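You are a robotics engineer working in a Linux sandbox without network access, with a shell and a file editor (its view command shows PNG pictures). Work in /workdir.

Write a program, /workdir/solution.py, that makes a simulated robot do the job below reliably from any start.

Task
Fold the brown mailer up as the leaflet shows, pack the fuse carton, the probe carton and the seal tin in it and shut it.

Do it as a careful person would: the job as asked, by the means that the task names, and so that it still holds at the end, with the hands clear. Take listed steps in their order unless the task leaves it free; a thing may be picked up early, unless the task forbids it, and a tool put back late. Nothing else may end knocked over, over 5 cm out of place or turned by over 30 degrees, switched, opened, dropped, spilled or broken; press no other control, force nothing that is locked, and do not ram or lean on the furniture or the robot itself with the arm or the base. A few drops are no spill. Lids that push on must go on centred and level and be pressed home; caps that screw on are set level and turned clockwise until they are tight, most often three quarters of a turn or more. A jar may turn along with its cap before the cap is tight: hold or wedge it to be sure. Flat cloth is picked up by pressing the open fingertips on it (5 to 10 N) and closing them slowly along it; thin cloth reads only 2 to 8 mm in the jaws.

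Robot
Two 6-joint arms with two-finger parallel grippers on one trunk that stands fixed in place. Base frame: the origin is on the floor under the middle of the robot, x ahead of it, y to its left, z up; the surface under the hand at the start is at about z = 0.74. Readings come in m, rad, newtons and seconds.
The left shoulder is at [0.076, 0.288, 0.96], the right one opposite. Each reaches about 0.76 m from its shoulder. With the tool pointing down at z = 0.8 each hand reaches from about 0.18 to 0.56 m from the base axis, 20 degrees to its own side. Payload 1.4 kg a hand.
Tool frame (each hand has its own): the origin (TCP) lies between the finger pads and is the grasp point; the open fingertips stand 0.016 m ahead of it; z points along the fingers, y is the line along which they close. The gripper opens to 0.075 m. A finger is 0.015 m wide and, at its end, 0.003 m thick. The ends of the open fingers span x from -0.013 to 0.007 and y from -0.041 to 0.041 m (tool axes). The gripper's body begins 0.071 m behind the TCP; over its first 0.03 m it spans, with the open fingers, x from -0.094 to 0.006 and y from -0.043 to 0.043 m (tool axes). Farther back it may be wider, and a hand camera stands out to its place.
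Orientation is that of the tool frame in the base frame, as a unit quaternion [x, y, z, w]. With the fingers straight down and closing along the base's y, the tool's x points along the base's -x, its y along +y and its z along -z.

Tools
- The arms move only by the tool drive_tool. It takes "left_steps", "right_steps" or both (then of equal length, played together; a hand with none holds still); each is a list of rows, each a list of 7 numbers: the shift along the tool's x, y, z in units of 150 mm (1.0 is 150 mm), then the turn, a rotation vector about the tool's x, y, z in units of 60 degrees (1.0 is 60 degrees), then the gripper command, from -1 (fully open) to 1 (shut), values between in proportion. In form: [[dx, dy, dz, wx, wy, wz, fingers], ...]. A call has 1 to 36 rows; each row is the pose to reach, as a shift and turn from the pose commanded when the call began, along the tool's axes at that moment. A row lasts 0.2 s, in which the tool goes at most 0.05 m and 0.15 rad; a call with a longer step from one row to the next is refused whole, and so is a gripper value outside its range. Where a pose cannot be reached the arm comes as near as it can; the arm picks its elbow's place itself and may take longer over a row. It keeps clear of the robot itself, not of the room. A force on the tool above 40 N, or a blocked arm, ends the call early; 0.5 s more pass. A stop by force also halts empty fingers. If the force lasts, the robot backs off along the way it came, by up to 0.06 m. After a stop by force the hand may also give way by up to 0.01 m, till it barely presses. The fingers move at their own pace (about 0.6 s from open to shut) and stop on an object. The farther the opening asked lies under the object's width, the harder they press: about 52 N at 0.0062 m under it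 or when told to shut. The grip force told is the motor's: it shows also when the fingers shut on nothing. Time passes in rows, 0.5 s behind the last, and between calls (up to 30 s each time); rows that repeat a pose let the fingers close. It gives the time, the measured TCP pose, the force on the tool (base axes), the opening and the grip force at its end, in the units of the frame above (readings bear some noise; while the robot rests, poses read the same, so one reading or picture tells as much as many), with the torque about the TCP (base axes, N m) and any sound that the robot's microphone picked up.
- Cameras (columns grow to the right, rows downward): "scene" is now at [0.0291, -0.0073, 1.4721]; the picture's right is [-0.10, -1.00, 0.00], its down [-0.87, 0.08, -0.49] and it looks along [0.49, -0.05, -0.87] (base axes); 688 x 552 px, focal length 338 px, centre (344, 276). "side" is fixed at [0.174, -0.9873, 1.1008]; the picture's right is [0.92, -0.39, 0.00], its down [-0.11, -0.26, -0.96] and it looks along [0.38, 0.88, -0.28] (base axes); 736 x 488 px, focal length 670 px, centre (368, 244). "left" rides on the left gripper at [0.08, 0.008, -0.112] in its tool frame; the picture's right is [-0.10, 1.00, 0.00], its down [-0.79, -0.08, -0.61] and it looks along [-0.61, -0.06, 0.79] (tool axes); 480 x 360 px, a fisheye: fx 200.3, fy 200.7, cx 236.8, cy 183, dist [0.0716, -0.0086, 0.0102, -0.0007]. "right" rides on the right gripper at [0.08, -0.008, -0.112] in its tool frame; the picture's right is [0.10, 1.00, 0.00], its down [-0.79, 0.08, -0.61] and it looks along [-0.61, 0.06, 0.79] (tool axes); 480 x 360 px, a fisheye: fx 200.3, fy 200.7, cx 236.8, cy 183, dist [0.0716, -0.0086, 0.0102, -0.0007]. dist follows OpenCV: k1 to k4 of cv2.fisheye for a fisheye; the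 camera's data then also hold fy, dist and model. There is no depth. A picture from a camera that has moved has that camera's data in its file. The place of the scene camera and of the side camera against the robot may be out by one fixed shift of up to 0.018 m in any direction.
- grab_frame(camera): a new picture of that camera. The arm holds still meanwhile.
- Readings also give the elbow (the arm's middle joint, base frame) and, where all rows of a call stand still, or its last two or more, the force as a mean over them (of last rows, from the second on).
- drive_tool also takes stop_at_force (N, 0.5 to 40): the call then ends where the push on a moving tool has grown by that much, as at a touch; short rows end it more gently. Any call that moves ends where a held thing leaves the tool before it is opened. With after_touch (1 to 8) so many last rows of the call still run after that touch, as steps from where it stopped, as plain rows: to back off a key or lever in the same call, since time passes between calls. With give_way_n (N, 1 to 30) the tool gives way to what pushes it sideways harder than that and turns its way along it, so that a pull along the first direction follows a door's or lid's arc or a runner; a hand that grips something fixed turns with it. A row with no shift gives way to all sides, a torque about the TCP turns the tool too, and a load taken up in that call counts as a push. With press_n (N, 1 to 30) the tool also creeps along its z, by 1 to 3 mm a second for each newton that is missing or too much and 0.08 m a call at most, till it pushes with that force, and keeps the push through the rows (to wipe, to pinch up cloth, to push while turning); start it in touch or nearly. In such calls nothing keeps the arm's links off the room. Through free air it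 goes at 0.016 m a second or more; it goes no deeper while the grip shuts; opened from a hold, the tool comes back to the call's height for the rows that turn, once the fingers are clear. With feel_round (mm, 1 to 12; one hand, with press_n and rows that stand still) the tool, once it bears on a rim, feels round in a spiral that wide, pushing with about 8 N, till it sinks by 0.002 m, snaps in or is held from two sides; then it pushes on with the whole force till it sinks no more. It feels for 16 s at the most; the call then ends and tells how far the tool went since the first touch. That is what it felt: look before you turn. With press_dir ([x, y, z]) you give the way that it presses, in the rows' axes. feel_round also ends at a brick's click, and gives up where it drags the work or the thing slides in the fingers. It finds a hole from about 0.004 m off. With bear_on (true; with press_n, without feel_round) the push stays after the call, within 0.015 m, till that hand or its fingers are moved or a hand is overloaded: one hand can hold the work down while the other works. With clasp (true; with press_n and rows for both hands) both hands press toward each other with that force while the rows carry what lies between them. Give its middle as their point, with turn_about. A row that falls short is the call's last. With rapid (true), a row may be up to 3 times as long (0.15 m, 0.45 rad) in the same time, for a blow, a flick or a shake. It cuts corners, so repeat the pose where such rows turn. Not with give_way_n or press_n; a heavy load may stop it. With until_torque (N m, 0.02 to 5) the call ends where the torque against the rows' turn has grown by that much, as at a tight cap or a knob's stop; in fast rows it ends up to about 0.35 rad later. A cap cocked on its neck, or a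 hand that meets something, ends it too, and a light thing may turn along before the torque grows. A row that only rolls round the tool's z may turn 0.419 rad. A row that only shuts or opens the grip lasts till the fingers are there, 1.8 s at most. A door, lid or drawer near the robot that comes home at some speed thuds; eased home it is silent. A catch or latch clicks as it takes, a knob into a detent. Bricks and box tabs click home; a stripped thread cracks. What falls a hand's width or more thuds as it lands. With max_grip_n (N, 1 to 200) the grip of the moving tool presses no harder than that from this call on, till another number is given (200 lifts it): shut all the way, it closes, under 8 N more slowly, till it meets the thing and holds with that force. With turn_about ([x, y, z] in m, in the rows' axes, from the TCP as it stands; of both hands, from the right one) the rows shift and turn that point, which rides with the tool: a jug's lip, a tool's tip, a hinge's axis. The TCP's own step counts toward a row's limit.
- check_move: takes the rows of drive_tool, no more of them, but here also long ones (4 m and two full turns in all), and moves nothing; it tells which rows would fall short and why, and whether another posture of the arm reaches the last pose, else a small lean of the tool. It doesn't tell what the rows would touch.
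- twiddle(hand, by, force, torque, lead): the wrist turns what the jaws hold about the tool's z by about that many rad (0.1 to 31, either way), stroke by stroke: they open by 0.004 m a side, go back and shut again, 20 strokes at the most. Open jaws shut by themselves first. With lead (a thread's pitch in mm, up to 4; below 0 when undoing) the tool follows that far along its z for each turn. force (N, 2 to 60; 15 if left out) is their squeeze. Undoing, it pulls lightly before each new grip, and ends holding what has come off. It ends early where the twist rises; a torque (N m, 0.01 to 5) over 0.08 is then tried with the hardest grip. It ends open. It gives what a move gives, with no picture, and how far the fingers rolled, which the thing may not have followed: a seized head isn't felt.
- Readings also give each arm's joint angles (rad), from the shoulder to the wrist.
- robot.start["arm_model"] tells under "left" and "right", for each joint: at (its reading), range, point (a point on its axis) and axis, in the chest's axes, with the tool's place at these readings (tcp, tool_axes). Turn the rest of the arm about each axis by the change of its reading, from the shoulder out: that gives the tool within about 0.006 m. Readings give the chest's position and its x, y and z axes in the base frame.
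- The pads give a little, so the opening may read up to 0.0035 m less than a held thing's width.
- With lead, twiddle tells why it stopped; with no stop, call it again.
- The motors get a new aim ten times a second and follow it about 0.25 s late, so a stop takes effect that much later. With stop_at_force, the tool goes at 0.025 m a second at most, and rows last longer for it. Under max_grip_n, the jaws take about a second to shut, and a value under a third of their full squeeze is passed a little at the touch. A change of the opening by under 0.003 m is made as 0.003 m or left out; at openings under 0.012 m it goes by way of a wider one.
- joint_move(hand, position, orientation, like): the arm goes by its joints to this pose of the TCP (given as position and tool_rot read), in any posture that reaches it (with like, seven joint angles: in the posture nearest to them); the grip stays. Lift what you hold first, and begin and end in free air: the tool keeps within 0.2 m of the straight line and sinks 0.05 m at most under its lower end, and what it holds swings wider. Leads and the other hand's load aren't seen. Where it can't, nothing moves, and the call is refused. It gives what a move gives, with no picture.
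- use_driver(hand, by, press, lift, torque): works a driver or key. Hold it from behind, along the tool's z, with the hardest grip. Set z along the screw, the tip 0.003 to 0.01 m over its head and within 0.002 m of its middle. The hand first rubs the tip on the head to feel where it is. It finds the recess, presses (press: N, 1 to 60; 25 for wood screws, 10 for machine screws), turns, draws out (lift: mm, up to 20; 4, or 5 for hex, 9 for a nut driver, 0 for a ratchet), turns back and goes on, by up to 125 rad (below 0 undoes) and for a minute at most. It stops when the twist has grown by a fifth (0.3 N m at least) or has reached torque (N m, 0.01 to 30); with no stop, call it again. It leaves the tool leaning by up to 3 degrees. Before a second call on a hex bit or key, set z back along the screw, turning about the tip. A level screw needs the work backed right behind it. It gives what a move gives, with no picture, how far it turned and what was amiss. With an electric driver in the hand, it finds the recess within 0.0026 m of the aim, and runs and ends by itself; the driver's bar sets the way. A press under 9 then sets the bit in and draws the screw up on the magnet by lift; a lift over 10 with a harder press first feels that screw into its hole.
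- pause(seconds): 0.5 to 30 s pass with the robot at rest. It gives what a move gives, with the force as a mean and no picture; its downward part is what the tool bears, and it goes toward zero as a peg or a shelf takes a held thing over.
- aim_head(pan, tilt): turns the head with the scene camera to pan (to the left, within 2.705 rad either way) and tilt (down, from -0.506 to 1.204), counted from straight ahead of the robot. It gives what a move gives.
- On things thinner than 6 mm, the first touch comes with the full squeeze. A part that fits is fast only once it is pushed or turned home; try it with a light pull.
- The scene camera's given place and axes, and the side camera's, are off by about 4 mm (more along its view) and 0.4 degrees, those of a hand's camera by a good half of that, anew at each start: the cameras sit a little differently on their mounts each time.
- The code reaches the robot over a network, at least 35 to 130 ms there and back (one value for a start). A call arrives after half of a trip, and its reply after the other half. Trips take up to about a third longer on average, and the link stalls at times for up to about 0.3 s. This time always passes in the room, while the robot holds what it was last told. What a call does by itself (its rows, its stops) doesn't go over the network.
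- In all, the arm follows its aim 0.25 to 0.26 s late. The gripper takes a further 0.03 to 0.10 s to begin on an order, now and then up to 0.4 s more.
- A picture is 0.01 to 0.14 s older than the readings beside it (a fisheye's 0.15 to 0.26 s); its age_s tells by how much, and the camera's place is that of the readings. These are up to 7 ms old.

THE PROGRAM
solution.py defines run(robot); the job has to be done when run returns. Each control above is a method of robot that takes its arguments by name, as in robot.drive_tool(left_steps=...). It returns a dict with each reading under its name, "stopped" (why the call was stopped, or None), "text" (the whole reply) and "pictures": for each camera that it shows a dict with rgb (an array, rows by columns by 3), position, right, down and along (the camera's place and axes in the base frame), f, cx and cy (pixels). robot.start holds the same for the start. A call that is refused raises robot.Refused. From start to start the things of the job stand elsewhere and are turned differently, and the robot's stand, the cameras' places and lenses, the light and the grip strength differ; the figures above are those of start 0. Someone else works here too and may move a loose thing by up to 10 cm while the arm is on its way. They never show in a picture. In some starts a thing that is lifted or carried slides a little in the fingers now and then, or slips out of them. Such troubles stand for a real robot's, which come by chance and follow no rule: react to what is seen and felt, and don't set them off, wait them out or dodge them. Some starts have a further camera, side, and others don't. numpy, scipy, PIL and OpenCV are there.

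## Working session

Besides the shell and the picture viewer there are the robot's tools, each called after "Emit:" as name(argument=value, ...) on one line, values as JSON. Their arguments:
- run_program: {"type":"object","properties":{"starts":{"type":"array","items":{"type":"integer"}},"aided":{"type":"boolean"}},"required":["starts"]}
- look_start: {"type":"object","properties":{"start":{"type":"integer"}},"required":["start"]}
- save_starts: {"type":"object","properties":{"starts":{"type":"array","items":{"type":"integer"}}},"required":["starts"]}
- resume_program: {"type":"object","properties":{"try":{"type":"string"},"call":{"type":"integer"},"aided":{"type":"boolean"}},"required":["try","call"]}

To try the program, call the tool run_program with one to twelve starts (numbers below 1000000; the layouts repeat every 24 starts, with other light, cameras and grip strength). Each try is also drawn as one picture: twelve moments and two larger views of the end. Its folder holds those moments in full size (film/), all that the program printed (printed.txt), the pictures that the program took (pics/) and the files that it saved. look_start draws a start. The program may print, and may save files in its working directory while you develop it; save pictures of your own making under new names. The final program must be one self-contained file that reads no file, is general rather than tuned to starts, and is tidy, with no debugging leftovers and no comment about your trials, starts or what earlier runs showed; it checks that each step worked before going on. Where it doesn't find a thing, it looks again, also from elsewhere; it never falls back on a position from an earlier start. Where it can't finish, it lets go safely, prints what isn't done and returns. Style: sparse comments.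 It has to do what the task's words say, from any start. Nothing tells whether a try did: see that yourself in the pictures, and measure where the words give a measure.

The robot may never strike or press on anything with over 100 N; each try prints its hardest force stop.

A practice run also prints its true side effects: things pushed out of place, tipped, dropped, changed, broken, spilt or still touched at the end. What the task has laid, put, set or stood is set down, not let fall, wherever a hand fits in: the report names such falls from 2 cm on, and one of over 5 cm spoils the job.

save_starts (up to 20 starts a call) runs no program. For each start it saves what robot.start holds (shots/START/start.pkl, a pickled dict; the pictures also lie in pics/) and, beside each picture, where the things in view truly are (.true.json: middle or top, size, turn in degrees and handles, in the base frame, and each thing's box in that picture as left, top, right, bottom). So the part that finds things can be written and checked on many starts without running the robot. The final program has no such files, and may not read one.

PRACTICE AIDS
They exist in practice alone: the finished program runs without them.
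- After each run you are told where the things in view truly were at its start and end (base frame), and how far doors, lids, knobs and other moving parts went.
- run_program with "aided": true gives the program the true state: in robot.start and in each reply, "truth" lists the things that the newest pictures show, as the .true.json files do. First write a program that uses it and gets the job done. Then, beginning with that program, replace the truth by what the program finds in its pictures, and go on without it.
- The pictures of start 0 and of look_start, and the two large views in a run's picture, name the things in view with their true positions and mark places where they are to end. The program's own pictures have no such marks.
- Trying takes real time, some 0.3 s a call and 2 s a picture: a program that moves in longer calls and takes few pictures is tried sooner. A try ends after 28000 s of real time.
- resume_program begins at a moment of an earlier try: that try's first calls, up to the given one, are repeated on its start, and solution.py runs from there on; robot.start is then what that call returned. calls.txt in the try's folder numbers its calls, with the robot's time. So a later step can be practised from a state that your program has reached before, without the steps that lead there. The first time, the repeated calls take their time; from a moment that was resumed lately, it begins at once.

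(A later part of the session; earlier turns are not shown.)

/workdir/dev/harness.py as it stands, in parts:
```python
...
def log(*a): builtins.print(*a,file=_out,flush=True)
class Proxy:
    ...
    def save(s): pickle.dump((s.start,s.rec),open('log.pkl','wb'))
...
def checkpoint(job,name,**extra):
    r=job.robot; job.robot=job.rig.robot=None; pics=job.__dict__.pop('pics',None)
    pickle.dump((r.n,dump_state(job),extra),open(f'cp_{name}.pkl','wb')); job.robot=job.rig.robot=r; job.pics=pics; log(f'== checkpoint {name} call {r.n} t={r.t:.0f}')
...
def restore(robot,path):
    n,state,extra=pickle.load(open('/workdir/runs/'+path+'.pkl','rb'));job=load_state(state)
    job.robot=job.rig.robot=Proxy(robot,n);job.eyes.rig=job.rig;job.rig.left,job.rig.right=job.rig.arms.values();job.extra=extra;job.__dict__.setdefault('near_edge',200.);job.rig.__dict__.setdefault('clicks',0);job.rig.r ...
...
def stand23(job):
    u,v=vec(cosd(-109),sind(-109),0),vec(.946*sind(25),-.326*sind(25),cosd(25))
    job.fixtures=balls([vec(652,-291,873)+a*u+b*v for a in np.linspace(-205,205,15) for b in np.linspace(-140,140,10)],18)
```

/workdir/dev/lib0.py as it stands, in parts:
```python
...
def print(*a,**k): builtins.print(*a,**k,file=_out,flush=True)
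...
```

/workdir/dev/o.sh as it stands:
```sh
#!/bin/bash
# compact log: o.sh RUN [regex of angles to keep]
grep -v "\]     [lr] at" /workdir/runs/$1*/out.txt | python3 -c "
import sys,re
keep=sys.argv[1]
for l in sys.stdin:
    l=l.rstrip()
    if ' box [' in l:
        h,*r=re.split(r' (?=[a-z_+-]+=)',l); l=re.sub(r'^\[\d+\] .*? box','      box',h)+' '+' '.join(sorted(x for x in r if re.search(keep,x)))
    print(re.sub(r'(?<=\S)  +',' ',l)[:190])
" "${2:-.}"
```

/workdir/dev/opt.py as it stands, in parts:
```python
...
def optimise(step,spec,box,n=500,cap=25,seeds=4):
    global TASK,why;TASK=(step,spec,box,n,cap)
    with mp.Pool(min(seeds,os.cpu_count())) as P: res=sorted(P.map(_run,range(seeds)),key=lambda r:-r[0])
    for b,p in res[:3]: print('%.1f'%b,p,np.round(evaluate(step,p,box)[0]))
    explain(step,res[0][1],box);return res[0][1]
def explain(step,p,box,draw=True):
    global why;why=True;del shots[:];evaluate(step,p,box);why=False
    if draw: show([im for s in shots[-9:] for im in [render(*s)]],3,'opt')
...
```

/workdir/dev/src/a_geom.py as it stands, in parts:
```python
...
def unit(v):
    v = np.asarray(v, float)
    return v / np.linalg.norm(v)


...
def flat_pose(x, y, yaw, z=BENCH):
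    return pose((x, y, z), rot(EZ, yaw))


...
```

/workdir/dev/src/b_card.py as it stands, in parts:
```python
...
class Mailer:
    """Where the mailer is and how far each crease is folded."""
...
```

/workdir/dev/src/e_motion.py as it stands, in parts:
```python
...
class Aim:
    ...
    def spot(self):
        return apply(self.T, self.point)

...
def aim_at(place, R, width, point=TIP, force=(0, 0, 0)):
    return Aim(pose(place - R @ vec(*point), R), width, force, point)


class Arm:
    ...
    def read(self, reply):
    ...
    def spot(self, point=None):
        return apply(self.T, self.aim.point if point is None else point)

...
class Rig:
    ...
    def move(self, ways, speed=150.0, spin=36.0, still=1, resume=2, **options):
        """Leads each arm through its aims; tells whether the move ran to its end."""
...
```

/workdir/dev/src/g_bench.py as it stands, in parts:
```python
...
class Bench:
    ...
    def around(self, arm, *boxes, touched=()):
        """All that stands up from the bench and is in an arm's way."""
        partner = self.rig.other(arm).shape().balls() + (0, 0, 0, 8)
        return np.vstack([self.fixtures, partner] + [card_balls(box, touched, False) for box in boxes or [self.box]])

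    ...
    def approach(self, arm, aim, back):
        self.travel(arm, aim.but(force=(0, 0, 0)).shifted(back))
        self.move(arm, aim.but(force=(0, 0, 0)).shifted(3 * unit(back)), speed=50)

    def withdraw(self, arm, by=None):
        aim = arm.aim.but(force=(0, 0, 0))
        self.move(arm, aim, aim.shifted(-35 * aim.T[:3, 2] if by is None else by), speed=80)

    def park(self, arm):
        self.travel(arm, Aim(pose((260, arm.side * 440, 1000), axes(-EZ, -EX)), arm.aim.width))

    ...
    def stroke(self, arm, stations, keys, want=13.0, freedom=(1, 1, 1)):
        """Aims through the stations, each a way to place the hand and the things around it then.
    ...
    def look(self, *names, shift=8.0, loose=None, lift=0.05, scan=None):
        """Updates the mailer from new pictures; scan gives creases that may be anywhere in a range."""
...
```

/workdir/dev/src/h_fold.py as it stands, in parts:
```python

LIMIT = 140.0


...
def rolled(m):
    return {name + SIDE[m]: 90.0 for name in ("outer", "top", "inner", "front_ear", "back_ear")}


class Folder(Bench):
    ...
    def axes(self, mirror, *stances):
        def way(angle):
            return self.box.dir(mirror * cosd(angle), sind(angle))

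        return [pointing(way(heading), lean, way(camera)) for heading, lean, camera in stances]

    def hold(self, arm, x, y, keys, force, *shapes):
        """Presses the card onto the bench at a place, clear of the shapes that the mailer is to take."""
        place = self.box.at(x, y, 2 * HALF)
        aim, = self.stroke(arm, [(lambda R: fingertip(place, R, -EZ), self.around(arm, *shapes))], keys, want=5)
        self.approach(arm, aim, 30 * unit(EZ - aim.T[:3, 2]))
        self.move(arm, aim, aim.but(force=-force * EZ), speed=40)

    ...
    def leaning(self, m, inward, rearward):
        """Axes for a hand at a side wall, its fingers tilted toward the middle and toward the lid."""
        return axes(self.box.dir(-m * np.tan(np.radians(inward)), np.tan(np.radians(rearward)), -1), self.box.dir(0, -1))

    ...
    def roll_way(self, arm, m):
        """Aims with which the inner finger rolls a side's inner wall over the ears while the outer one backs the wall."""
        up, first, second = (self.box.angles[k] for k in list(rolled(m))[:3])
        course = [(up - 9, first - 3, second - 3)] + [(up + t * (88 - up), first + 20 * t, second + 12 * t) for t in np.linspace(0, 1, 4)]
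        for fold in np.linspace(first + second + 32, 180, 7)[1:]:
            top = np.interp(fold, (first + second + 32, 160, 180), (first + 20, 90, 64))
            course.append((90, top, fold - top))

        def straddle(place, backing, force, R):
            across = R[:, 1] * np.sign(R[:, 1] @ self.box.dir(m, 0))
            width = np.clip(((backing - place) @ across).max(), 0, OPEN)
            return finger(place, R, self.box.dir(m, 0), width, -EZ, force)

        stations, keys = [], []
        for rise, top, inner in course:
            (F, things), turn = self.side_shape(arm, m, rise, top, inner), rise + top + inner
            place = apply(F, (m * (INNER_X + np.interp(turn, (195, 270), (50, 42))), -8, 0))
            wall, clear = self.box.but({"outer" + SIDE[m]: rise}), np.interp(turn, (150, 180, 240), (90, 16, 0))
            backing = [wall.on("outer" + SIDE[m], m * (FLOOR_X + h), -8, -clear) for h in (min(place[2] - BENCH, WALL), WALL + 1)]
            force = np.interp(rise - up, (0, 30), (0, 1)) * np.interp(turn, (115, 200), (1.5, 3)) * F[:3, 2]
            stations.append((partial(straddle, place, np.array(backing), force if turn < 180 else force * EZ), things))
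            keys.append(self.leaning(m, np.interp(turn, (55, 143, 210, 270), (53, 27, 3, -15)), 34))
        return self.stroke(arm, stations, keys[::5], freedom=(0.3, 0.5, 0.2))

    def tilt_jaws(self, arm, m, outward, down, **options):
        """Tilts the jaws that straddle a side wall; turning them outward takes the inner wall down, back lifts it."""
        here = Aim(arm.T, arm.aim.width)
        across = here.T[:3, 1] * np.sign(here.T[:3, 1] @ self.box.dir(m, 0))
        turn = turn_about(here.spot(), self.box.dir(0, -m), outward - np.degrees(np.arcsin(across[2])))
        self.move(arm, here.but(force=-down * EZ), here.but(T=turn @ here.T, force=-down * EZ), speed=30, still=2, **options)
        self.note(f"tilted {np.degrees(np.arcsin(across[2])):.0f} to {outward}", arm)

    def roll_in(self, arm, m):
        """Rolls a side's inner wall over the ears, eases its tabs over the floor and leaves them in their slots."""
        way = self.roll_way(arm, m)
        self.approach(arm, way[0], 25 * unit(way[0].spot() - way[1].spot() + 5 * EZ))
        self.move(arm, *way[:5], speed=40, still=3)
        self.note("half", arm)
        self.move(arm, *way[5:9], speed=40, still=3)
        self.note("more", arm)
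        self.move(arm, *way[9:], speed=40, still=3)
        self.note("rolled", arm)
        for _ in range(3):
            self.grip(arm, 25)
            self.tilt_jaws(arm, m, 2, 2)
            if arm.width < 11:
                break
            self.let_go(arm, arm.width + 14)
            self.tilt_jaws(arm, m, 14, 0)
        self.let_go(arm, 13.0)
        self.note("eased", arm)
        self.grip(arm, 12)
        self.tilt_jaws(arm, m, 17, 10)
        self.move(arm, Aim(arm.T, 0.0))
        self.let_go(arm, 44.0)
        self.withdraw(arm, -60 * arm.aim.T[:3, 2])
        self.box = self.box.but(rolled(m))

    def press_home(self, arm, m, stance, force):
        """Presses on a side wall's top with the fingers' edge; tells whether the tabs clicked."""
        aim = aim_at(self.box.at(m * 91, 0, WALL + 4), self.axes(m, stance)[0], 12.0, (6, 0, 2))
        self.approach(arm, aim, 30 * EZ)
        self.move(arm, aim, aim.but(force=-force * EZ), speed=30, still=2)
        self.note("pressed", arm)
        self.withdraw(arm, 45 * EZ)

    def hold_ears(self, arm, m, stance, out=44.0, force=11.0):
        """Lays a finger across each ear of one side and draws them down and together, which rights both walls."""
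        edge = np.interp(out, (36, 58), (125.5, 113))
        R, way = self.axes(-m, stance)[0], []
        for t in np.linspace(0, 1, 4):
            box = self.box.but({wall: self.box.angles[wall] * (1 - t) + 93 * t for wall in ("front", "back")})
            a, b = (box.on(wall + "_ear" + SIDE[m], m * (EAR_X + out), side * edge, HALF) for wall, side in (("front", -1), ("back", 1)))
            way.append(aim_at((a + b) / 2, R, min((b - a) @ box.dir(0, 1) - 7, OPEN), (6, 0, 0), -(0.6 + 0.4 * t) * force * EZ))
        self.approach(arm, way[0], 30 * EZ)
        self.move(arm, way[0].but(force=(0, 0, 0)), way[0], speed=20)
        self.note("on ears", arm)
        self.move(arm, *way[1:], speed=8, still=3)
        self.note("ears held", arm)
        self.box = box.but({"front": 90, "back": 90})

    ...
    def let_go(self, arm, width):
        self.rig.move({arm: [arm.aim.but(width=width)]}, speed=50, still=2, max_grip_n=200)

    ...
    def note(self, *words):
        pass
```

```bash
cd /workdir; cat dev/src/c_body.py | sed -n 1,130p; ls runs/041_start23/film runs/041_start23/pics; python3 -c "
from PIL import Image
a=Image.open('start0/pics/000_side.png');print(a.size)
a.crop((60,0,460,330)).resize((1200,990),Image.LANCZOS).save('pics/m.png')"
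```

```text
def block(xs, ys, zs):
    return np.array([(x, y, z) for x in xs for y in ys for z in zs], float)


def rod(a, b, radius):
    along = unit(b - a)
    u = unit(cross(along, EX if abs(along[0]) < 0.8 else EY))
    ring = [radius * (cosd(t) * u + sind(t) * cross(along, u)) for t in range(0, 360, 45)]
    return np.array([end + r for end in (a, b) for r in ring])


def faces(piece):
    return np.unique(np.round(ConvexHull(piece).equations, 4), axis=0)


def edge_points(piece, count):
    i, j = np.triu_indices(len(piece), 1)
    return np.vstack([piece] + [piece[i] + t * (piece[j] - piece[i]) for t in np.linspace(0, 1, count + 2)[1:-1]])


# Convex pieces of a gripper in its tool frame; the finger is the +y one, shut.
FINGER = np.vstack([block((-11, 6), (0, 3), [16]), block((-94, 6), (2, 23), [-58]), block((-94, 6), (2, 23), [-72])])
PALM = [block((-94, 6), (-43, 43), (-72, -100)), block((66, 105), (-22, 22), (-105, -142))]
FINGER_FACES, PALM_FACES = faces(FINGER), [faces(piece) for piece in PALM]
PLATE = block((-300, 140), (-420, 420), (800, 890))


def hand_pieces(width):
    finger = FINGER + (0, width / 2, 0)
    return [finger, finger * (1, -1, 1)] + PALM


def limbs(T, points, dirs):
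    """The rest of an arm as capsules: two ends and a radius each."""
    _, shoulder, elbow, wrist, side_motor, roll = points
    up = cross(dirs[2], unit(wrist - elbow))
    up *= np.sign(up @ (elbow - shoulder))
    inward = dirs[4] * np.sign(dirs[4] @ (roll - side_motor))
    return [
        (*apply(T, [(-15, 0, -140), (80, 0, -125)]), 11),
        (*apply(T, [(-44, 0, -115), (-44, 0, -175)]), 36),
        (side_motor + 25 * inward, side_motor - 25 * inward, 40),
        (wrist - 20 * dirs[3], wrist + 20 * dirs[3], 42),
        (wrist, side_motor, 36),
        (elbow + 55 * up, wrist, 38),
        (elbow + 55 * up, elbow, 54),
        (shoulder, elbow, 42),
    ]


def from_segment(P, a, b):
    t = np.clip((P - a) @ (b - a) / ((b - a) @ (b - a)), 0, 1)
    return np.sqrt(np.sum((P - a - t[:, None] * (b - a)) ** 2, axis=1))


def balls(points, radius):
    return np.column_stack([points, np.full(len(points), radius)])


class Shape:
    """The room that an arm takes up in one posture."""

    def __init__(self, chain, q, width):
        self.T, points, dirs = chain.links(q)
        self.width, self.limbs = width, limbs(self.T, points, dirs)

    def pieces(self):
        hand = [apply(self.T, piece) for piece in hand_pieces(self.width)]
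        return hand + [rod(a - 0.6 * r * unit(b - a), b + 0.6 * r * unit(b - a), r) for a, b, r in self.limbs]

    def balls(self, hand_count=3):
        hand = np.vstack([edge_points(piece, hand_count) for piece in hand_pieces(self.width)])
        hand = hand[np.unique(np.round(hand / 10), axis=0, return_index=True)[1]]
        rest = [balls(np.linspace(a, b, 2 + int(np.linalg.norm(b - a) / 20)), r) for a, b, r in self.limbs]
        return np.vstack([balls(apply(self.T, hand), 0)] + rest)

    def from_balls(self, things):
        if not len(things):
            return np.inf
        P, radius = things[:, :3], things[:, 3]
        least = min((from_segment(P, a, b) - radius).min() - r for a, b, r in self.limbs)
        local = (P - self.T[:3, 3]) @ self.T[:3, :3]
        near = np.sum((local - (0, 0, -65)) ** 2, axis=1) < (190 + radius) ** 2
        if near.any():
            local, radius = local[near], radius[near]
            tests = [(local, planes) for planes in PALM_FACES]
            tests += [(local * (1, s, 1) - (0, self.width / 2, 0), FINGER_FACES) for s in (1, -1)]
            least = min([least] + [((Q @ planes[:, :3].T + planes[:, 3]).max(1) - radius).min() for Q, planes in tests])
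        return least

    def from_furniture(self, tips=True):
        """Distance from the bench top and from the plate that the arms stand on."""
        hand = np.vstack(hand_pieces(self.width))
        hand = apply(self.T, hand if tips else hand[hand[:, 2] < 0])
        ends = np.array([(*p, r) for a, b, r in self.limbs[:-2] for p in (a, b)])
        things = np.vstack([balls(hand, 0), ends])
        outside = np.maximum(things[:, :3] - PLATE.max(0), PLATE.min(0) - things[:, :3])
        plate = np.linalg.norm(np.maximum(outside, 0), axis=1) - 15
        return (np.minimum(plate, things[:, 2] - BENCH) - things[:, 3]).min()


def make_skins(step):
    skins = {}
    for name, (_, _, _, outline) in PANELS.items():
        outline = np.array(outline, np.float32)
        (x0, y0), (x1, y1) = outline.min(0), outline.max(0)
        grid = [(x, y) for x in np.arange(x0, x1, step) for y in np.arange(y0, y1, step)]
        inside = [p for p in grid if cv2.pointPolygonTest(outline, tuple(map(float, p)), True) > step / 2]
        flat = np.vstack([resample(outline, step / 2)] + inside)
        skins[name] = np.column_stack([flat, np.full(len(flat), HALF)])
    return skins


SKINS = make_skins(12.0)
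PRESS_SPOTS = [(name, vec(x, y, 2 * HALF)) for name, (_, _, _, outline) in PANELS.items()
               for x in range(-210, 211, 35) for y in range(-105, 300, 35)
               if cv2.pointPolygonTest(np.array(outline, np.float32), (x, y), True) > 18]


def card_balls(box, touched=(), lying=True):
    """The mailer as balls; panels that the hand may touch count as farther off than they are."""
    parts = [balls(apply(F, SKINS[name]), -14.0 if name in touched else HALF) for name, F in box.frames().items()]
    things = np.vstack(parts)
    return things if lying else things[things[:, 2] > BENCH + 6]
runs/041_start23/film:
00_663s.png
01_663s.png
02_699s.png
03_699s.png
04_699s.png
05_712s.png
06_712s.png
07_741s.png
08_741s.png
09_741s.png
10_741s.png
11_741s.png

runs/041_start23/pics:
368_left.json
368_left.png
372_left.json
372_left.png
376_left.json
376_left.png
378_left.json
378_left.png
382_left.json
382_left.png
384_left.json
384_left.png
387_left.json
387_left.png
391_left.json
391_left.png
392_scene.json
392_scene.png
393_left.json
393_left.png
398_left.json
398_left.png
404_scene.json
404_scene.png
(736, 488)
```

View /workdir/pics/m.png

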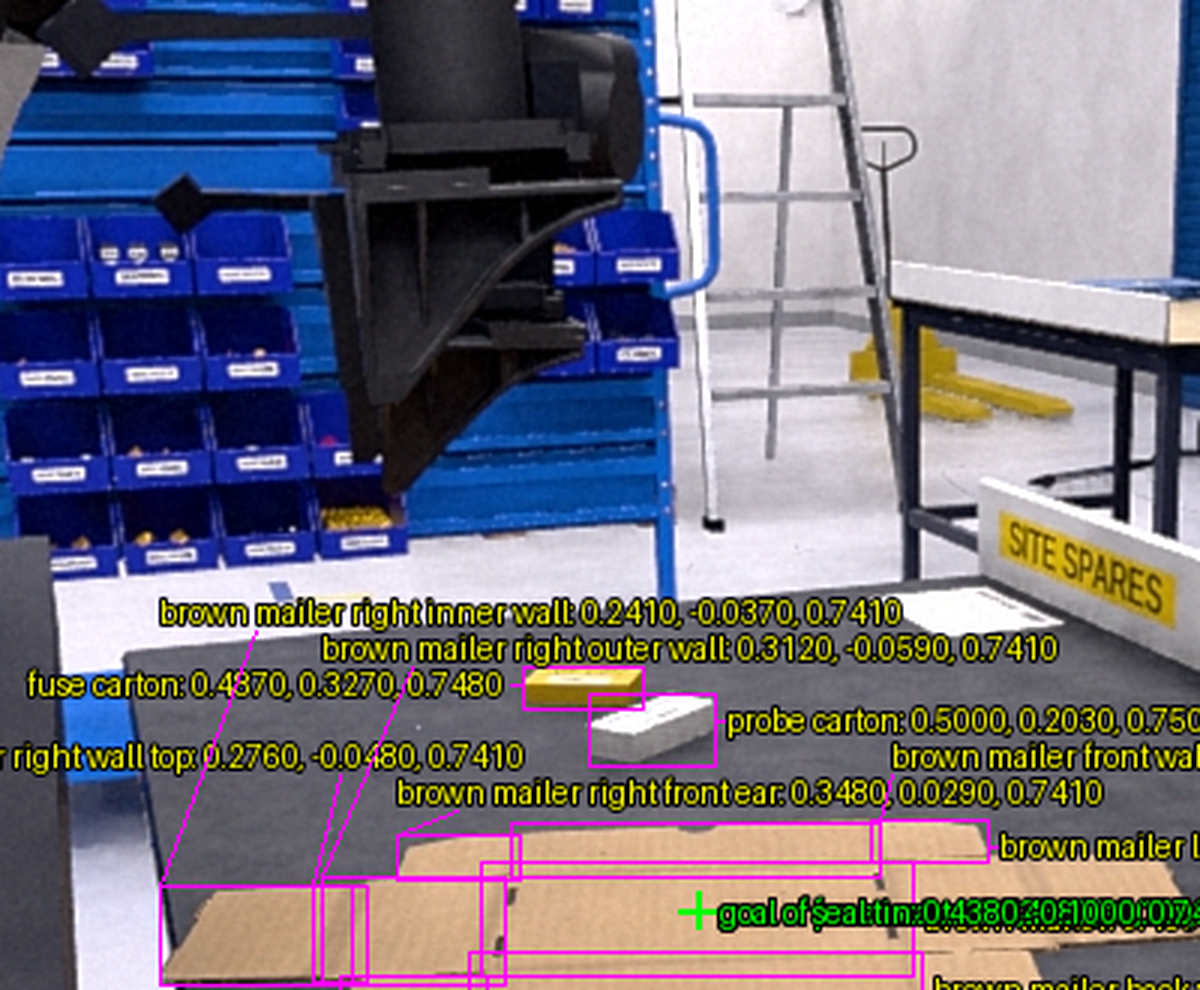

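View /workdir/runs/041_start23/film.png

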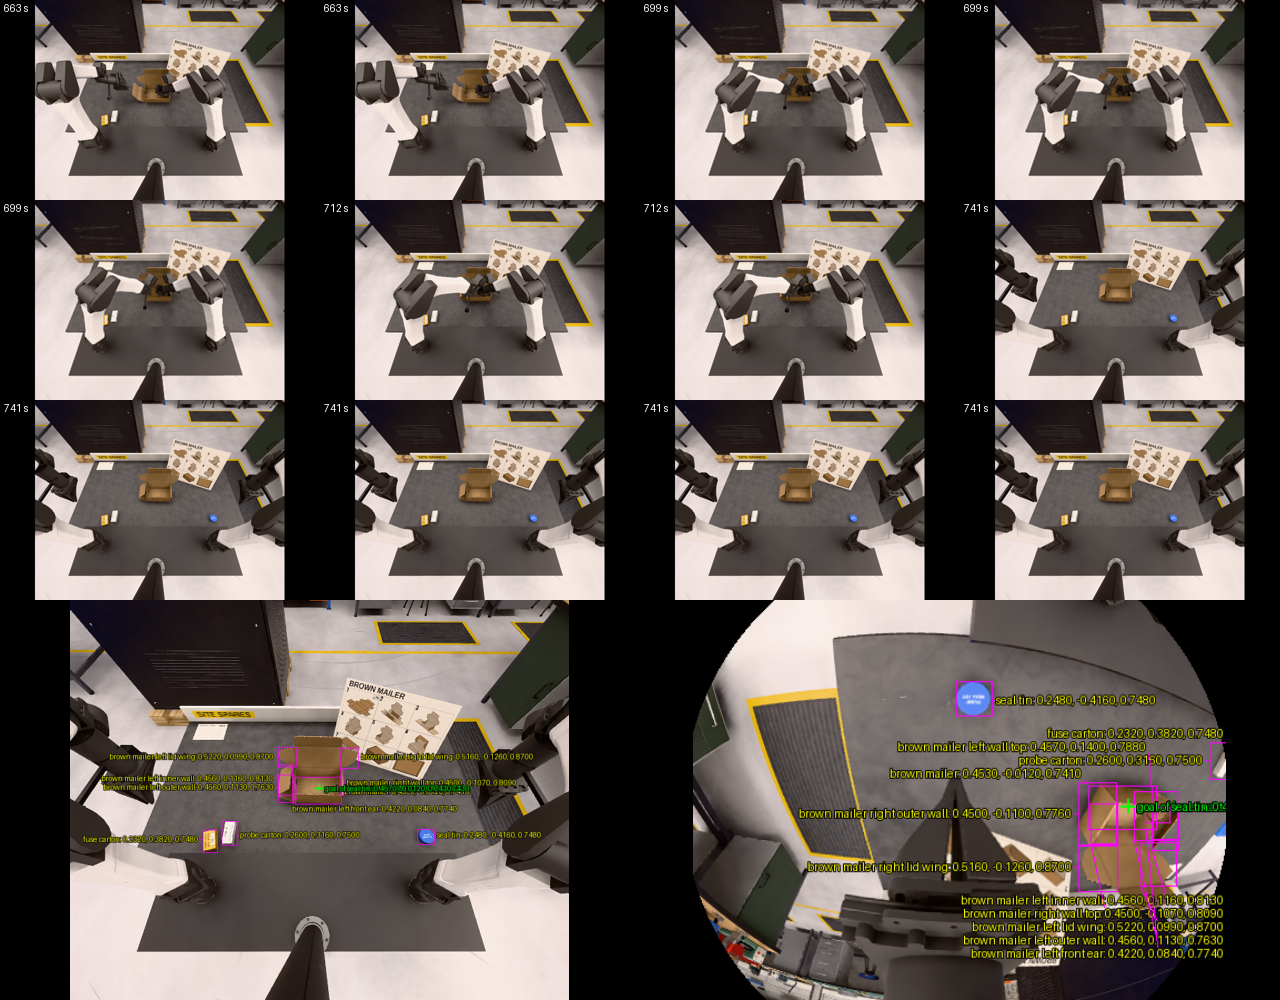

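```bash
cd /workdir/dev; python3 - <<'E'
import re
s=open('src/h_fold.py').read()
a=s.index('    def tilt_jaws'); b=s.index('    def hold_ears')
new='''    def roll_in(self, arm, m):
        """Rolls a side's inner wall over the ears; tells whether the jaws have ended astride the wall."""
        way = self.roll_way(arm, m)
        self.approach(arm, way[0], 25 * unit(way[0].spot() - way[1].spot() + 5 * EZ))
        for part, tag in ((way[:5], "half"), (way[5:9], "more"), (way[9:], "rolled")):
            done = self.move(arm, *part, speed=40, still=2)
            self.note(tag, arm)
            if not done:
                return False
        return True

    def seat(self, arm, m):
        """With the jaws astride a rolled side, presses its top with the palm and shuts them till the tabs drop in."""
        R, clicks = self.leaning(m, 0, 41), self.rig.clicks

        def astride(width, force, lift=0.0):
            return aim_at(self.box.at(m * (100.5 - width / 2), -26, WALL + 5 + lift), R, width, PALM_EDGE, -force * EZ)

        self.move(arm, astride(18.0, 0, 10), astride(18.0, 0), speed=30)
        self.note("astride", arm)
        for press, squeeze in ((18, 8), (24, 14), (10, 25)):
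            self.move(arm, astride(18.0, press), speed=30, still=2)
            self.note("palm on", arm)
            self.move(arm, astride(10.0, press).but(width=0.0), speed=30, still=8, max_grip_n=squeeze)
            self.note("shut", arm)
            self.move(arm, astride(10.0, 26).but(width=0.0), speed=30, still=3)
            self.note("pressed", arm)
            self.let_go(arm, 18.0)
            if self.rig.clicks >= clicks + 2:
                break
        self.move(arm, astride(18.0, 0), astride(18.0, 0, 6).but(width=40.0), max_grip_n=200)
        self.withdraw(arm, -60 * R[:, 2] + 30 * EZ)
        self.box = self.box.but(rolled(m))
        return self.rig.clicks > clicks

'''
s=s[:a]+new+s[b:]
s=s.replace('(53, 27, 3, -15)','(53, 27, 3, -5)').replace('LIMIT = 140.0','LIMIT = 140.0\nPALM_EDGE = (3, 0, -71)')
open('src/h_fold.py','w').write(s)
E
cat > /workdir/solution.py <<'E'
exec(open('/workdir/dev/harness.py').read())
def run(robot):
    job=restore(robot,'040_start23/cp_broken'); rig=job.rig; L,R=rig.left,rig.right; stand23(job)
    m,arm,t=-1,L,'-'
    job.withdraw(R); job.hold(R,38,0,job.axes(m,(5,31,180)),16)
    job.roll_in(arm,m)
    log('seated',job.seat(arm,m),rig.clicks); job.note('end',arm)
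    job.withdraw(R); job.park(L); job.park(R); job.look(loose=dict(lid=3,tuck=4)); checkpoint(job,'tray')
E
cat mock.py | head -60; DOG=200 timeout 220 python3 mock.py 23; grep -v '^\[...\]' /tmp/mock/out.txt | cut -c1-200 | head -20
```

```text
# dry run of solution.py against a kinematic stand-in: python3 mock.py START
import sys,os
os.makedirs('/tmp/mock',exist_ok=True);os.chdir('/tmp/mock');os.environ.setdefault('DOG','120')
exec(compile(open('/workdir/solution.py').read(),'solution.py','exec'))
class Mock:
    class Refused(Exception): pass
    def __init__(s,n):
        s.start=start(n);s.start['truth']=list(truth(n).values());s.ch={h:Chain(s.start['arm_model'][h],s.start['chest position']) for h in HANDS}
        s.T={h:s.ch[h].tool.copy() for h in HANDS};s.w={h:75 for h in HANDS};s.t=0
        s.mount={h:inv(s.T[h])@Picture(h,s.start['pictures'][h],cast=1).T for h in HANDS}
    def reply(s):
        r={'stopped':None,'text':'time_s: 0','time_s':s.t}
        for h in HANDS:
            q=s.ch[h].ik(s.T[h]);r|={h+'_position':list(s.T[h][:3,3]/1000),h+'_tool_rot':list(Rotation.from_matrix(s.T[h][:3,:3]).as_quat()),h+'_joint angles':list(np.insert(q,2,0)),h+'_width':s.w[h]/1000,h+'_gripper_force':0,h+'_force':[0,0,0],h+'_torque':[0,0,0]}
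        return r
    def drive_tool(s,**a):
        for h in HANDS:
            rows=a.get(h+'_steps')
            if not rows: continue
            assert len(rows)<=36;T0=s.T[h]
            for r in rows:
                T=T0@pose(np.array(r[:3])*150,expm(np.array(r[3:6])*np.pi/3));d,t=gap(T,s.T[h]);assert d<=50 and t<=8.6,(d,t);s.T[h]=T;s.w[h]=(1-r[6])*37.5
            n=len(rows)
        s.t+=.2*n+.6;return s.reply()
    def joint_move(s,hand,position,orientation,like): s.T[hand]=pose(np.array(position)*1000,Rotation.from_quat(orientation).as_matrix());return s.reply()
    def pause(s,seconds): s.t+=seconds;return s.reply()
    def aim_head(s,**a): return s.reply()
    def check_move(s,**a): return {'text':'every row is in reach'}
    def grab_frame(s,camera):
        d=dict(s.start['pictures'][camera])
        if camera in HANDS:
            T=s.T[camera]@s.mount[camera];d|=dict(position=T[:3,3]/1000,right=T[:3,0],down=T[:3,1],along=T[:3,2])
        import gc
        jobs=[o for o in gc.get_objects() if isinstance(o,Bench) and getattr(o,'box',None) is not None]
        if jobs:
            pic=Picture(camera,d,cast=1);pic.given=pic.T.copy();jobs[0].eyes.place(pic);m=draw_mailer(pic,jobs[0].box.frames())
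            d['rgb']=np.where(m[...,None]>0,np.array([190,150,105],'u1'),np.array([70,70,70],'u1'))
        return {'pictures':{camera:d},'truth':s.start['truth']}
_restore=restore
def restore(robot,path):
    job=_restore(robot,path)
    for h,a in job.rig.arms.items(): robot.T[h]=a.commanded.copy();robot.w[h]=a.aim.width
    return job
t=time.time();run(Mock(int(sys.argv[1])));print(open('out.txt').read()[-3000:],'cpu',time.time()-t)
 26.4 -50.6 -59.2] push [-0.2 -0.4  1. ] felt [0. 0. 0.] w 0.0
[322] rolled box [431, 51, 741] 2.0 0 
[323] astride l at [-90.4 -25.3  71.3] off [ 1.1  0.7 -1.7] push [-0.1 -0.4  0.2] felt [0. 0. 0.] w 18.0
[323]     r at [ 64.4 -50.6 -56.2] off [ 26.4 -50.6 -59.2] push [-0.2 -0.4  1. ] felt [0. 0. 0.] w 0.0
[324] astride box [431, 51, 741] 2.0 0 
[325] palm on l at [-120.3  -73.1   19.5] off [-28.8 -47.1 -53.5] push [-0.1 -0.4  0.4] felt [0. 0. 0.] w 18.0
[325]     r at [ 64.4 -50.6 -56.2] off [ 26.4 -50.6 -59.2] push [-0.2 -0.4  1. ] felt [0. 0. 0.] w 0.0
[326] palm on box [431, 51, 741] 2.0 0 
[327] shut l at [-126.4  -74.9   21.1] off [-30.9 -48.9 -51.9] push [ 0.1 -0.4  0.6] felt [0. 0. 0.] w 0.0
[327]     r at [ 64.4 -50.6 -56.2] off [ 26.4 -50.6 -59.2] push [-0.2 -0.4  1. ] felt [0. 0. 0.] w 0.0
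[328] shut box [431, 51, 741] 2.0 0 
[329] pressed l at [-140.6  -98.1    3.3] off [-45.1 -72.1 -69.7] push [ 0.1 -0.4  0.7] felt [0. 0. 0.] w 0.0
[329]     r at [ 64.4 -50.6 -56.2] off [ 26.4 -50.6 -59.2] push [-0.2 -0.4  1. ] felt [0. 0. 0.] w 0.0
[330] pressed box [431, 51, 741] 2.0 0 
[332] palm on l at [-131.4  -91.2    5.7] off [-39.9 -65.2 -67.3] push [0.  0.2 0.4] felt [0. 0. 0.] w 18.0
[332]     r at [ 64.4 -50.6 -56.2] off [ 26.4 -50.6 -59.2] push [-0.2 -0.4  1. ] felt [0. 0. 0.] w 0.0
[333] palm on box [431, 51, 741] 2.0 0 
[334] shut l at [-137.   -92.2    7.4] off [-41.5 -66.2 -65.6] push [ 0.1 -0.4  0.7] felt [0. 0. 0.] w 0.0
[334]     r at [ 64.4 -50.6 -56.2] off [ 26.4 -50.6 -59.2] push [-0.2 -0.4  1. ] felt [0. 0. 0.] w 0.0
[335] shut box [431, 51, 741] 2.0 0 
[336] pressed l at [-140.6  -98.1    3.3] off [-45.1 -72.1 -69.7] push [ 0.1 -0.4  0.7] felt [0. 0. 0.] w 0.0
[336]     r at [ 64.4 -50.6 -56.2] off [ 26.4 -50.6 -59.2] push [-0.2 -0.4  1. ] felt [0. 0. 0.] w 0.0
[337] pressed box [431, 51, 741] 2.0 0 
[339] palm on l at [-106.6  -51.9   40.7] off [-15.1 -25.9 -32.3] push [-0.   0.1  0.5] felt [0. 0. 0.] w 18.0
[339]     r at [ 64.4 -50.6 -56.2] off [ 26.4 -50.6 -59.2] push [-0.2 -0.4  1. ] felt [0. 0. 0.] w 0.0
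[340] palm on box [431, 51, 741] 2.0 0 
[341] shut l at [-112.9  -52.7   42. ] off [-17.4 -26.7 -31. ] push [ 0.1 -0.5  0.6] felt [0. 0. 0.] w 0.0
[341]     r at [ 64.4 -50.6 -56.2] off [ 26.4 -50.6 -59.2] push [-0.2 -0.4  1. ] felt [0. 0. 0.] w 0.0
[342] shut box [431, 51, 741] 2.0 0 
[343] pressed l at [-140.6  -98.1    3.3] off [-45.1 -72.1 -69.7] push [ 0.1 -0.4  0.7] felt [0. 0. 0.] w 0.0
[343]     r at [ 64.4 -50.6 -56.2] off [ 26.4 -50.6 -59.2] push [-0.2 -0.4  1. ] felt [0. 0. 0.] w 0.0
[344] pressed box [431, 51, 741] 2.0 0 
seated False 0
[347] end l at [-92.5 -68.  154.8] off [-1.  -2.6  0.5] push [ 0.2  0.8 -1. ] felt [0. 0. 0.] w 40.0
[347]     r at [ 64.4 -50.6 -56.2] off [ 26.4 -50.6 -59.2] push [-0.2 -0.4  1. ] felt [0. 0. 0.] w 0.0
[348] end box [431, 51, 741] 2.0 0 
[352] fit  m=0.98 n=198 [440.6   3.9 739.9] -88.5 | true [431, 51, 741] 2.0 lid=-0~1(-0) tuck=22~1(-0)
== checkpoint tray call 352 t=63
 cpu 3.723331928253174
   stroke right room 5 bend 28 [(175, 31, 0)]
   stroke left room 3 bend 41 [(42, 45, -90), (85, 34, -90), (97, 34, -90)]
seated False 0
== checkpoint tray call 352 t=63
```

```bash
cd /workdir/dev; sed -i "s|print(open('out.txt').read()\[-3000:\],'cpu',time.time()-t)|print(''.join([l[:170].rstrip()+chr(10) for l in open('out.txt') if l[0]!='[' and 'stopped' not in l][-25:]),'cpu',time.time()-t)|" mock.py; cat opt.py | head -70; cat o_roll.py
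```

```text
# offline stance search: exec this, then optimise(step, dict(name=(start, sigma, weight)), box)
exec(open('/workdir/dev/env.py').read())
import multiprocessing as mp
class Still:
    start=start(23)
    def pause(s,**a): return None
rooms=[];why=False;shots=[]
def _stroke(job,arm,stations,keys,want=13,freedom=None):
    aims=[p(R) for (p,_),R in zip(stations,between(keys,len(stations)))]
    r=[job.room(arm,a,th) for a,(_,th) in zip(aims,stations)];rooms.append(r)
    if why:
        i=int(np.argmin(r));q=arm.chain.ik(aims[i].T);o=job.rig.other(arm)
        if q is not None:
            S=Shape(arm.chain,q,aims[i].width);sl=np.degrees(np.minimum(q-arm.chain.low,arm.chain.high-q))
            print('  ',arm.name,np.round(r).astype(int),'worst: joint',sl.argmin(),'%.0f furn %.0f partner %.0f fixt %.0f'%(3*sl.min(),S.from_furniture(False),S.from_balls(o.shape().balls()+(0,0,0,8)),S.from_balls(job.fixtures)))
            for k in sorted({0,i,len(r)-1}): shots.append((Shape(arm.chain,arm.chain.ik(aims[k].T),aims[k].width),o.shape(),stations[k][1]))
        else: print('  ',arm.name,'no ik',np.round(r))
    return aims
Bench.stroke=_stroke
def _move(rig,ways,*a,**k):
    for arm,w in ways.items(): arm.aim=list(w)[-1]
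    return True
Rig.move=_move; Rig.travel=lambda rig,arm,goal,*a,**k:_move(rig,{arm:[goal]}); Rig.take=lambda rig,r:r
Bench.look=lambda job,*a,**k:job.box; Bench.obstacles=lambda job:None
def _shape(arm):
    q=arm.chain.ik(arm.aim.T); return Shape(arm.chain,arm.read_q if q is None else q,arm.aim.width)
Arm.shape=_shape
job=globals().get('Job',Folder)(Still());L,R=job.rig.left,job.rig.right
job.fixtures=balls([(x,y,z) for x in range(660,800,40) for y in range(-500,-60,40) for z in range(760,1000,40)],20)
def evaluate(step,p,box):
    del rooms[:];job.box=box.but()
    for a in(L,R): job.park(a)
    step(**p);return [min(r) for r in rooms],np.concatenate(rooms)
def _run(seed):
    step,spec,box,n,cap=TASK;rng=np.random.default_rng(seed);names=list(spec)
    x0,sg,wt=(np.concatenate([np.broadcast_to(np.array(spec[k][i],float),np.shape(spec[k][0])).ravel() for k in names]) for i in range(3))
    def unpack(x):
        p,i={},0
        for k in names: m=np.size(spec[k][0]);p[k]=np.round(x[i:i+m]).reshape(np.shape(spec[k][0])).astype(int).tolist();i+=m
        return p
    def f(x):
        m,al=evaluate(step,unpack(x),box);al=np.minimum(al,cap)
        return .8*al.min()+.2*np.mean(np.minimum(m,cap))+.1*al.mean()-np.sum(wt*((x-x0)/np.maximum(sg,1e-9))**2)
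    x=x0+sg*rng.standard_normal(len(x0))*(.7 if seed else 0);b=f(x)
    for s in np.geomspace(.8,.08,n):
        y=x+s*sg*rng.standard_normal(len(x))*(rng.random(len(x))<.4);v=f(y)
        if v>b: x,b=y,v
    return b,unpack(x)
def optimise(step,spec,box,n=500,cap=25,seeds=4):
    global TASK,why;TASK=(step,spec,box,n,cap)
    with mp.Pool(min(seeds,os.cpu_count())) as P: res=sorted(P.map(_run,range(seeds)),key=lambda r:-r[0])
    for b,p in res[:3]: print('%.1f'%b,p,np.round(evaluate(step,p,box)[0]))
    explain(step,res[0][1],box);return res[0][1]
def explain(step,p,box,draw=True):
    global why;why=True;del shots[:];evaluate(step,p,box);why=False
    if draw: show([im for s in shots[-9:] for im in [render(*s)]],3,'opt')
def render(a,b,things,size=520):
    im=np.full((size,size,3),255,'u1');az,el=np.radians([200,35]);view=vec(np.cos(az)*np.cos(el),np.sin(az)*np.cos(el),np.sin(el));V=axes(-view,cross(EZ,view))
    c=vec(400,0,830);pr=lambda P:((P-c)@V[:,:2]*.85+size/2);items=[]
    for S,col in((a,(220,60,60)),(b,(60,60,220))):
        for piece in S.pieces():
            H=ConvexHull(piece)
            for t,e in zip(H.simplices,H.equations):
                if e[:3]@view>0: items.append((piece[t].mean(0)@view,pr(piece[t]),tuple(int(v*(.45+.55*abs(e[:3]@unit(view+EZ)))) for v in col)))
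    for p in things[np.isin(things[:,3],(HALF,-14))]: items.append((p[:3]@view,pr(p[:3]),(200,150,60)))
    cv2.polylines(im,[pr(apply(job.box.T,RIMS['floor'][1])).astype(np.int32)],True,(0,0,0),1)
    for _,uv,col in sorted(items,key=lambda i:i[0]):
        cv2.circle(im,tuple(uv.astype(int)),2,col,-1) if uv.ndim==1 else cv2.fillConvexPoly(im,uv.astype(np.int32),col)
    return im
def st(fwd,side,cam,heading=90):
exec(open('/workdir/dev/opt.py').read())
exec(open('/workdir/dev/harness.py').read().split("_out=open")[1].split("def stand23")[1].join(["def stand23",""]))
box=Mailer(flat_pose(443,-3,-90),{'back':80,'lid':1,'tuck':18,'front':82,'outer+':47,'inner+':16,'front_ear+':85,'back_ear+':85,'front_ear-':90,'back_ear-':85})
stand23(job)
def roll(keys,y):
    job.hold_ears(L,-1,(0,62,180))
    job.roll_way(R,1,y,job.axes(1,*[st(*k,heading=180) for k in keys]))
p=optimise(roll,dict(y=(-5,5,1),keys=(((35,-20,-90),(22,-20,-90),(5,-20,-90),(-15,-20,-90)),((8,10,1),(8,10,1),(6,10,1),(1,10,1)),.3)),box,300,cap=20,seeds=2);print([st(*k,heading=180) for k in p['keys']])
```

```bash
cd /workdir/dev; tail -3 opt.py; cat > o_roll2.py <<'E'
exec(open('/workdir/dev/opt.py').read())
exec(open('/workdir/dev/harness.py').read().split("_out=open")[1].split("def stand23")[1].join(["def stand23",""]))
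box=Mailer(flat_pose(443,0,-90),{'back':88,'lid':0,'tuck':18,'front':88,'outer-':48,'inner-':40,'top-':38,'front_ear-':90,'back_ear-':85}|rolled(1))
stand23(job)
def roll(at,key):
    job.hold(R,*at,job.axes(-1,key),16)
    job.roll_way(L,-1)
    Rr=job.leaning(-1,0,41)
    job.stroke(L,[(lambda R:aim_at(job.box.at(-91.5,-26,72),R,18.,PALM_EDGE),job.around(L,job.box.but(rolled(-1)),touched=rolled(-1)))],[Rr])
explain(roll,dict(at=(15,0),key=(12,37,175)),box,False)
explain(roll,dict(at=(38,0),key=(5,31,180)),box,False)
p=optimise(roll,dict(at=((35,0),(15,20),.3),key=((10,35,180),(40,10,40),.3)),box,250,cap=30,seeds=2)
E
OMP_NUM_THREADS=1 timeout 300 python3 o_roll2.py
```

```text
    return im
def st(fwd,side,cam,heading=90):
    z=rot(EZ,heading)@unit(vec(np.tan(np.radians(fwd)),np.tan(np.radians(side)),-1));return tuple(int(round(v)) for v in(np.degrees(np.arctan2(z[1],z[0])),np.degrees(np.arccos(-z[2])),cam))
   right [1] worst: joint 5 172 furn 40 partner 400 fixt 166
   left [17 18 18 18  7  2  5  8  9 11 14] worst: joint 2 182 furn 91 partner 2 fixt 298
   left [8] worst: joint 2 179 furn 31 partner 17 fixt 267
   right [-23] worst: joint 5 183 furn 55 partner 415 fixt 168
   left [17 18 18 18 18 14 16 16 16 16 16] worst: joint 2 182 furn 91 partner 14 fixt 298
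   left [8] worst: joint 2 179 furn 31 partner 31 fixt 267
5.8 {'at': [25, -7], 'key': [10, 34, 170]} [5. 5. 8.]
4.9 {'at': [49, -1], 'key': [37, 28, 203]} [4. 5. 8.]
   right [5] worst: joint 5 155 furn 48 partner 399 fixt 166
   left [17 18 18 18 11  5  7 11 13 15 16] worst: joint 2 182 furn 91 partner 5 fixt 298
   left [8] worst: joint 2 179 furn 31 partner 20 fixt 267
```

```bash
cd /workdir/dev; python3 - <<'E'
s=open('src/h_fold.py').read()
a=s.index('    def seat'); b=s.index('    def hold_ears')
new='''    def astride(self, m, width, force=0.0, lift=0.0):
        """The aim for jaws astride a rolled side, the outer finger on the wall and the palm on its top."""
        place = self.box.at(m * (100.5 - min(max(width, 10), 18) / 2), -26, WALL + 4 + lift)
        return aim_at(place, self.leaning(m, 0, 41), width, PALM_EDGE, -force * EZ)

    def hold_side(self, arm, m):
        self.approach(arm, self.astride(m, 36.0), self.box.dir(0, -25, 75))
        self.move(arm, self.astride(m, 36.0, 12), speed=30)
        self.move(arm, self.astride(m, 0.0, 12), still=6, max_grip_n=20)

    def leave_side(self, arm, m):
        self.move(arm, self.astride(m, 36.0), self.astride(m, 36.0, 0, 5), max_grip_n=200, still=2)
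        self.withdraw(arm, self.box.dir(0, -25, 75))

    def seat(self, arm, m):
        """With the jaws astride a rolled side, presses its top with the palm and shuts them till the tabs drop in."""
        clicks = self.rig.clicks
        self.move(arm, self.astride(m, 18.0, 0, 10), self.astride(m, 18.0), speed=30)
        self.note("astride", arm)
        for press, squeeze in ((18, 8), (24, 14), (10, 25)):
            self.move(arm, self.astride(m, 18.0, press), speed=30, still=2, max_grip_n=200)
            self.note("palm on", arm)
            self.move(arm, self.astride(m, 0.0, press), speed=30, still=8, max_grip_n=squeeze)
            self.note("shut", arm)
            self.move(arm, self.astride(m, 0.0, 26), speed=30, still=3)
            self.note("pressed", arm)
            if self.rig.clicks >= clicks + 2:
                break
        self.leave_side(arm, m)
        self.box = self.box.but(rolled(m))
        return self.rig.clicks > clicks

'''
s=s[:a]+new+s[b:]
open('src/h_fold.py','w').write(s)
E
cat > /workdir/solution.py <<'E'
exec(open('/workdir/dev/harness.py').read())
def run(robot):
    job=restore(robot,'040_start23/cp_broken'); rig=job.rig; L,R=rig.left,rig.right; stand23(job)
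    m,arm,t=-1,L,'-'
    job.withdraw(R); job.hold_side(R,1); job.note('held',R)
    job.roll_in(arm,m)
    log('seated',job.seat(arm,m),rig.clicks); job.note('end',arm)
    job.leave_side(R,1); job.park(L); job.park(R); job.look(loose=dict(lid=3,tuck=4)); checkpoint(job,'tray')
E
DOG=200 timeout 220 python3 mock.py 23
```

```text
   stroke left room 12 bend 5 [(42, 45, -90), (85, 34, -90), (97, 34, -90)]
seated False 0
== checkpoint tray call 352 t=64
 cpu 4.966403961181641
```

Emit:
resume_program(try="040_start23", call=310, aided=true)

```text
start 23: the program ran to its end; ended at 736 s after 30 calls; force stops 0; side effects: none; picture: runs/042_start23/film.png
truly, at the start (base frame, m): brown mailer middle [0.431, 0.051, 0.741], turned 2.0 degrees; fuse carton middle [0.232, 0.382, 0.748], turned 14.0 degrees; brown mailer inside top [0.431, 0.055, 0.743], turned 2.0 degrees; probe carton middle [0.26, 0.316, 0.75], turned -177.0 degrees; seal tin middle [0.248, -0.416, 0.748], turned -86.0 degrees; brown mailer left front ear middle [0.311, -0.047, 0.741], turned to -0.0 degrees (shut 90.0, open 0.0); brown mailer left lid wing middle [0.313, 0.237, 0.741], turned to 0.0 degrees (shut 90.0, open 0.0); brown mailer left back ear middle [0.305, 0.141, 0.741], turned to 0.0 degrees (shut 90.0, open 0.0); brown mailer left wall top middle [0.261, 0.046, 0.741], turned to 0.0 degrees (shut 90.0, open 0.0); brown mailer left inner wall middle [0.224, 0.045, 0.741], turned to 0.0 degrees (shut 90.0, open 0.0); brown mailer left outer wall middle [0.298, 0.047, 0.741], turned to 0.0 degrees (shut 90.0, open 0.0); brown mailer lid middle [0.425, 0.24, 0.741], turned to -0.0 degrees (shut 90.0, open 0.0); brown mailer front wall middle [0.433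, -0.045, 0.741], turned to 0.0 degrees (shut 90.0, open 0.0); brown mailer back wall middle [0.428, 0.146, 0.741], turned to -0.0 degrees (shut 90.0, open 0.0); brown mailer tuck flap middle [0.423, 0.33, 0.741], turned to -0.0 degrees (shut 90.0, open 0.0); brown mailer right lid wing middle [0.538, 0.244, 0.741], turned to 0.0 degrees (shut 90.0, open 0.0)
truly, at the end (base frame, m): brown mailer middle [0.452, -0.002, 0.741], turned -92.0 degrees; fuse carton middle [0.232, 0.382, 0.748], turned 14.0 degrees; brown mailer inside top [0.456, -0.002, 0.743], turned -92.0 degrees; probe carton middle [0.26, 0.316, 0.75], turned -177.0 degrees; seal tin middle [0.248, -0.416, 0.748], turned -86.0 degrees; brown mailer left lid wing middle [0.52, 0.108, 0.87], turned to 0.0 degrees (shut 90.0, open 0.0); brown mailer left wall top middle [0.455, 0.093, 0.809], turned to 92.5 degrees (shut 90.0, open 0.0); brown mailer left front ear middle [0.421, 0.094, 0.775], turned to 89.5 degrees (shut 90.0, open 0.0); brown mailer right lid wing middle [0.513, -0.117, 0.87], turned to 0.0 degrees (shut 90.0, open 0.0); brown mailer right wall top middle [0.449, -0.097, 0.809], turned to 93.2 degrees (shut 90.0, open 0.0); brown mailer left outer wall middle [0.455, 0.096, 0.776], turned to 89.6 degrees (shut 90.0, open 0.0)
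truly, parts that move: brown mailer left front ear turns from 90 (shut) to 0 (open) degrees: -0 at the start, -0 to 91 on the way, 89.5 at the end; brown mailer left lid wing turns from 90 (shut) to 0 (open) degrees: 0 at the start, 0 to 0 on the way, 0 at the end; brown mailer left back ear turns from 90 (shut) to 0 (open) degrees: 0 at the start, 0 to 90 on the way, 89.5 at the end; brown mailer left wall top turns from 90 (shut) to 0 (open) degrees: 0 at the start, 0 to 92.8 on the way, 92.5 at the end; brown mailer left inner wall turns from 90 (shut) to 0 (open) degrees: 0 at the start, 0 to 106.6 on the way, 86.9 at the end; brown mailer left outer wall turns from 90 (shut) to 0 (open) degrees: 0 at the start, 0 to 90.3 on the way, 89.6 at the end; brown mailer lid turns from 90 (shut) to 0 (open) degrees: -0 at the start, -0.7 to -0 on the way, -0.5 at the end; brown mailer front wall turns from 90 (shut) to 0 (open) degrees: 0 at the start, 0 to 89.1 on the way, 89.1 at the end
```

```bash
cd /workdir; dev/o.sh 042 '(top|inner|outer)-'
```

```text
[315] held r at [ 93. -22.1 80.8] off [-2.5 3.9 8.8] push [ -0.1 0.6 -14.9] felt [ 0. 2. -16.7] w 10.0
      box [452, 8, 742] -92.0 0 inner-=37 outer-=47 top-=40
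   stroke left room 12 bend 5 [(42, 45, -90), (85, 34, -90), (97, 34, -90)]
[319] half l at [-53.1 -13.4 55.6] off [-5.6 -5.4 -6.5] push [ 0.6 0.6 -2.7] felt [ 1.3 1.3 -1.2] w 65.2
      box [451, 7, 742] -92.0 0 inner-=58 outer-=81 top-=63
[321] more l at [-75.8 -9.9 30.1] off [-3.7 -1.9 0.3] push [ 0.9 1.2 -2.9] felt [ 1.3 0.6 -2. ] w 29.4
      box [451, 7, 742] -92.0 0 inner-=71 outer-=90 top-=87
[323] rolled l at [-89.3 -7.6 34.6] off [1.5 0.4 4.1] push [-0.4 0. 1.8] felt [ 3. 2. -1.9] w 16.2
      box [453, 6, 743] -92.0 1 inner-=107 outer-=90 top-=69
   ![325] heard: click, click
[325] astride l at [-92.1 -30.1 81. ] off [-0.6 -4.1 9. ] push [ 2.4 6. -8. ] felt [ 1.2 5.5 -10.1] w 18.0
      box [455, 4, 741] -93.0 0 inner-=98 outer-=90 top-=81
[327] palm on l at [-89.2 -29.9 80. ] off [ 2.3 -3.9 8. ] push [ 1. 4.3 -25. ] felt [ -1. 4.6 -26.9] w 17.8
      box [455, 4, 741] -93.0 0 inner-=88 outer-=90 top-=92
[329] shut l at [-92.8 -29.6 80.5] off [ 2.7 -3.6 8.5] push [ 1.1 4.5 -25.7] felt [ 0.3 5.3 -24.8] w 10.0
      box [455, 4, 741] -93.0 0 inner-=88 outer-=90 top-=93
[331] pressed l at [-93.9 -33. 74.9] off [ 1.6 -7. 2.9] push [ 0.3 3.6 -31.8] felt [ 0.6 5.5 -31.7] w 10.0
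      box [455, 4, 741] -93.0 0 inner-=88 outer-=90 top-=93
seated True 2
[334] end l at [-92.7 -54.2 150.4] off [-1.2 -3.2 -1.6] push [ 0.2 0.8 -0.1] felt [2.3 2.1 0.8] w 37.0
      box [455, 4, 742] -93.0 0 inner-=87 outer-=90 top-=92
[340] fit m=0.94 n=201 [447.8 0.3 739.9] -90.9 | true [452, -2, 741] -92.0 lid=1~1(nan) tuck=17~2(nan)
== checkpoint tray call 340 t=736
```

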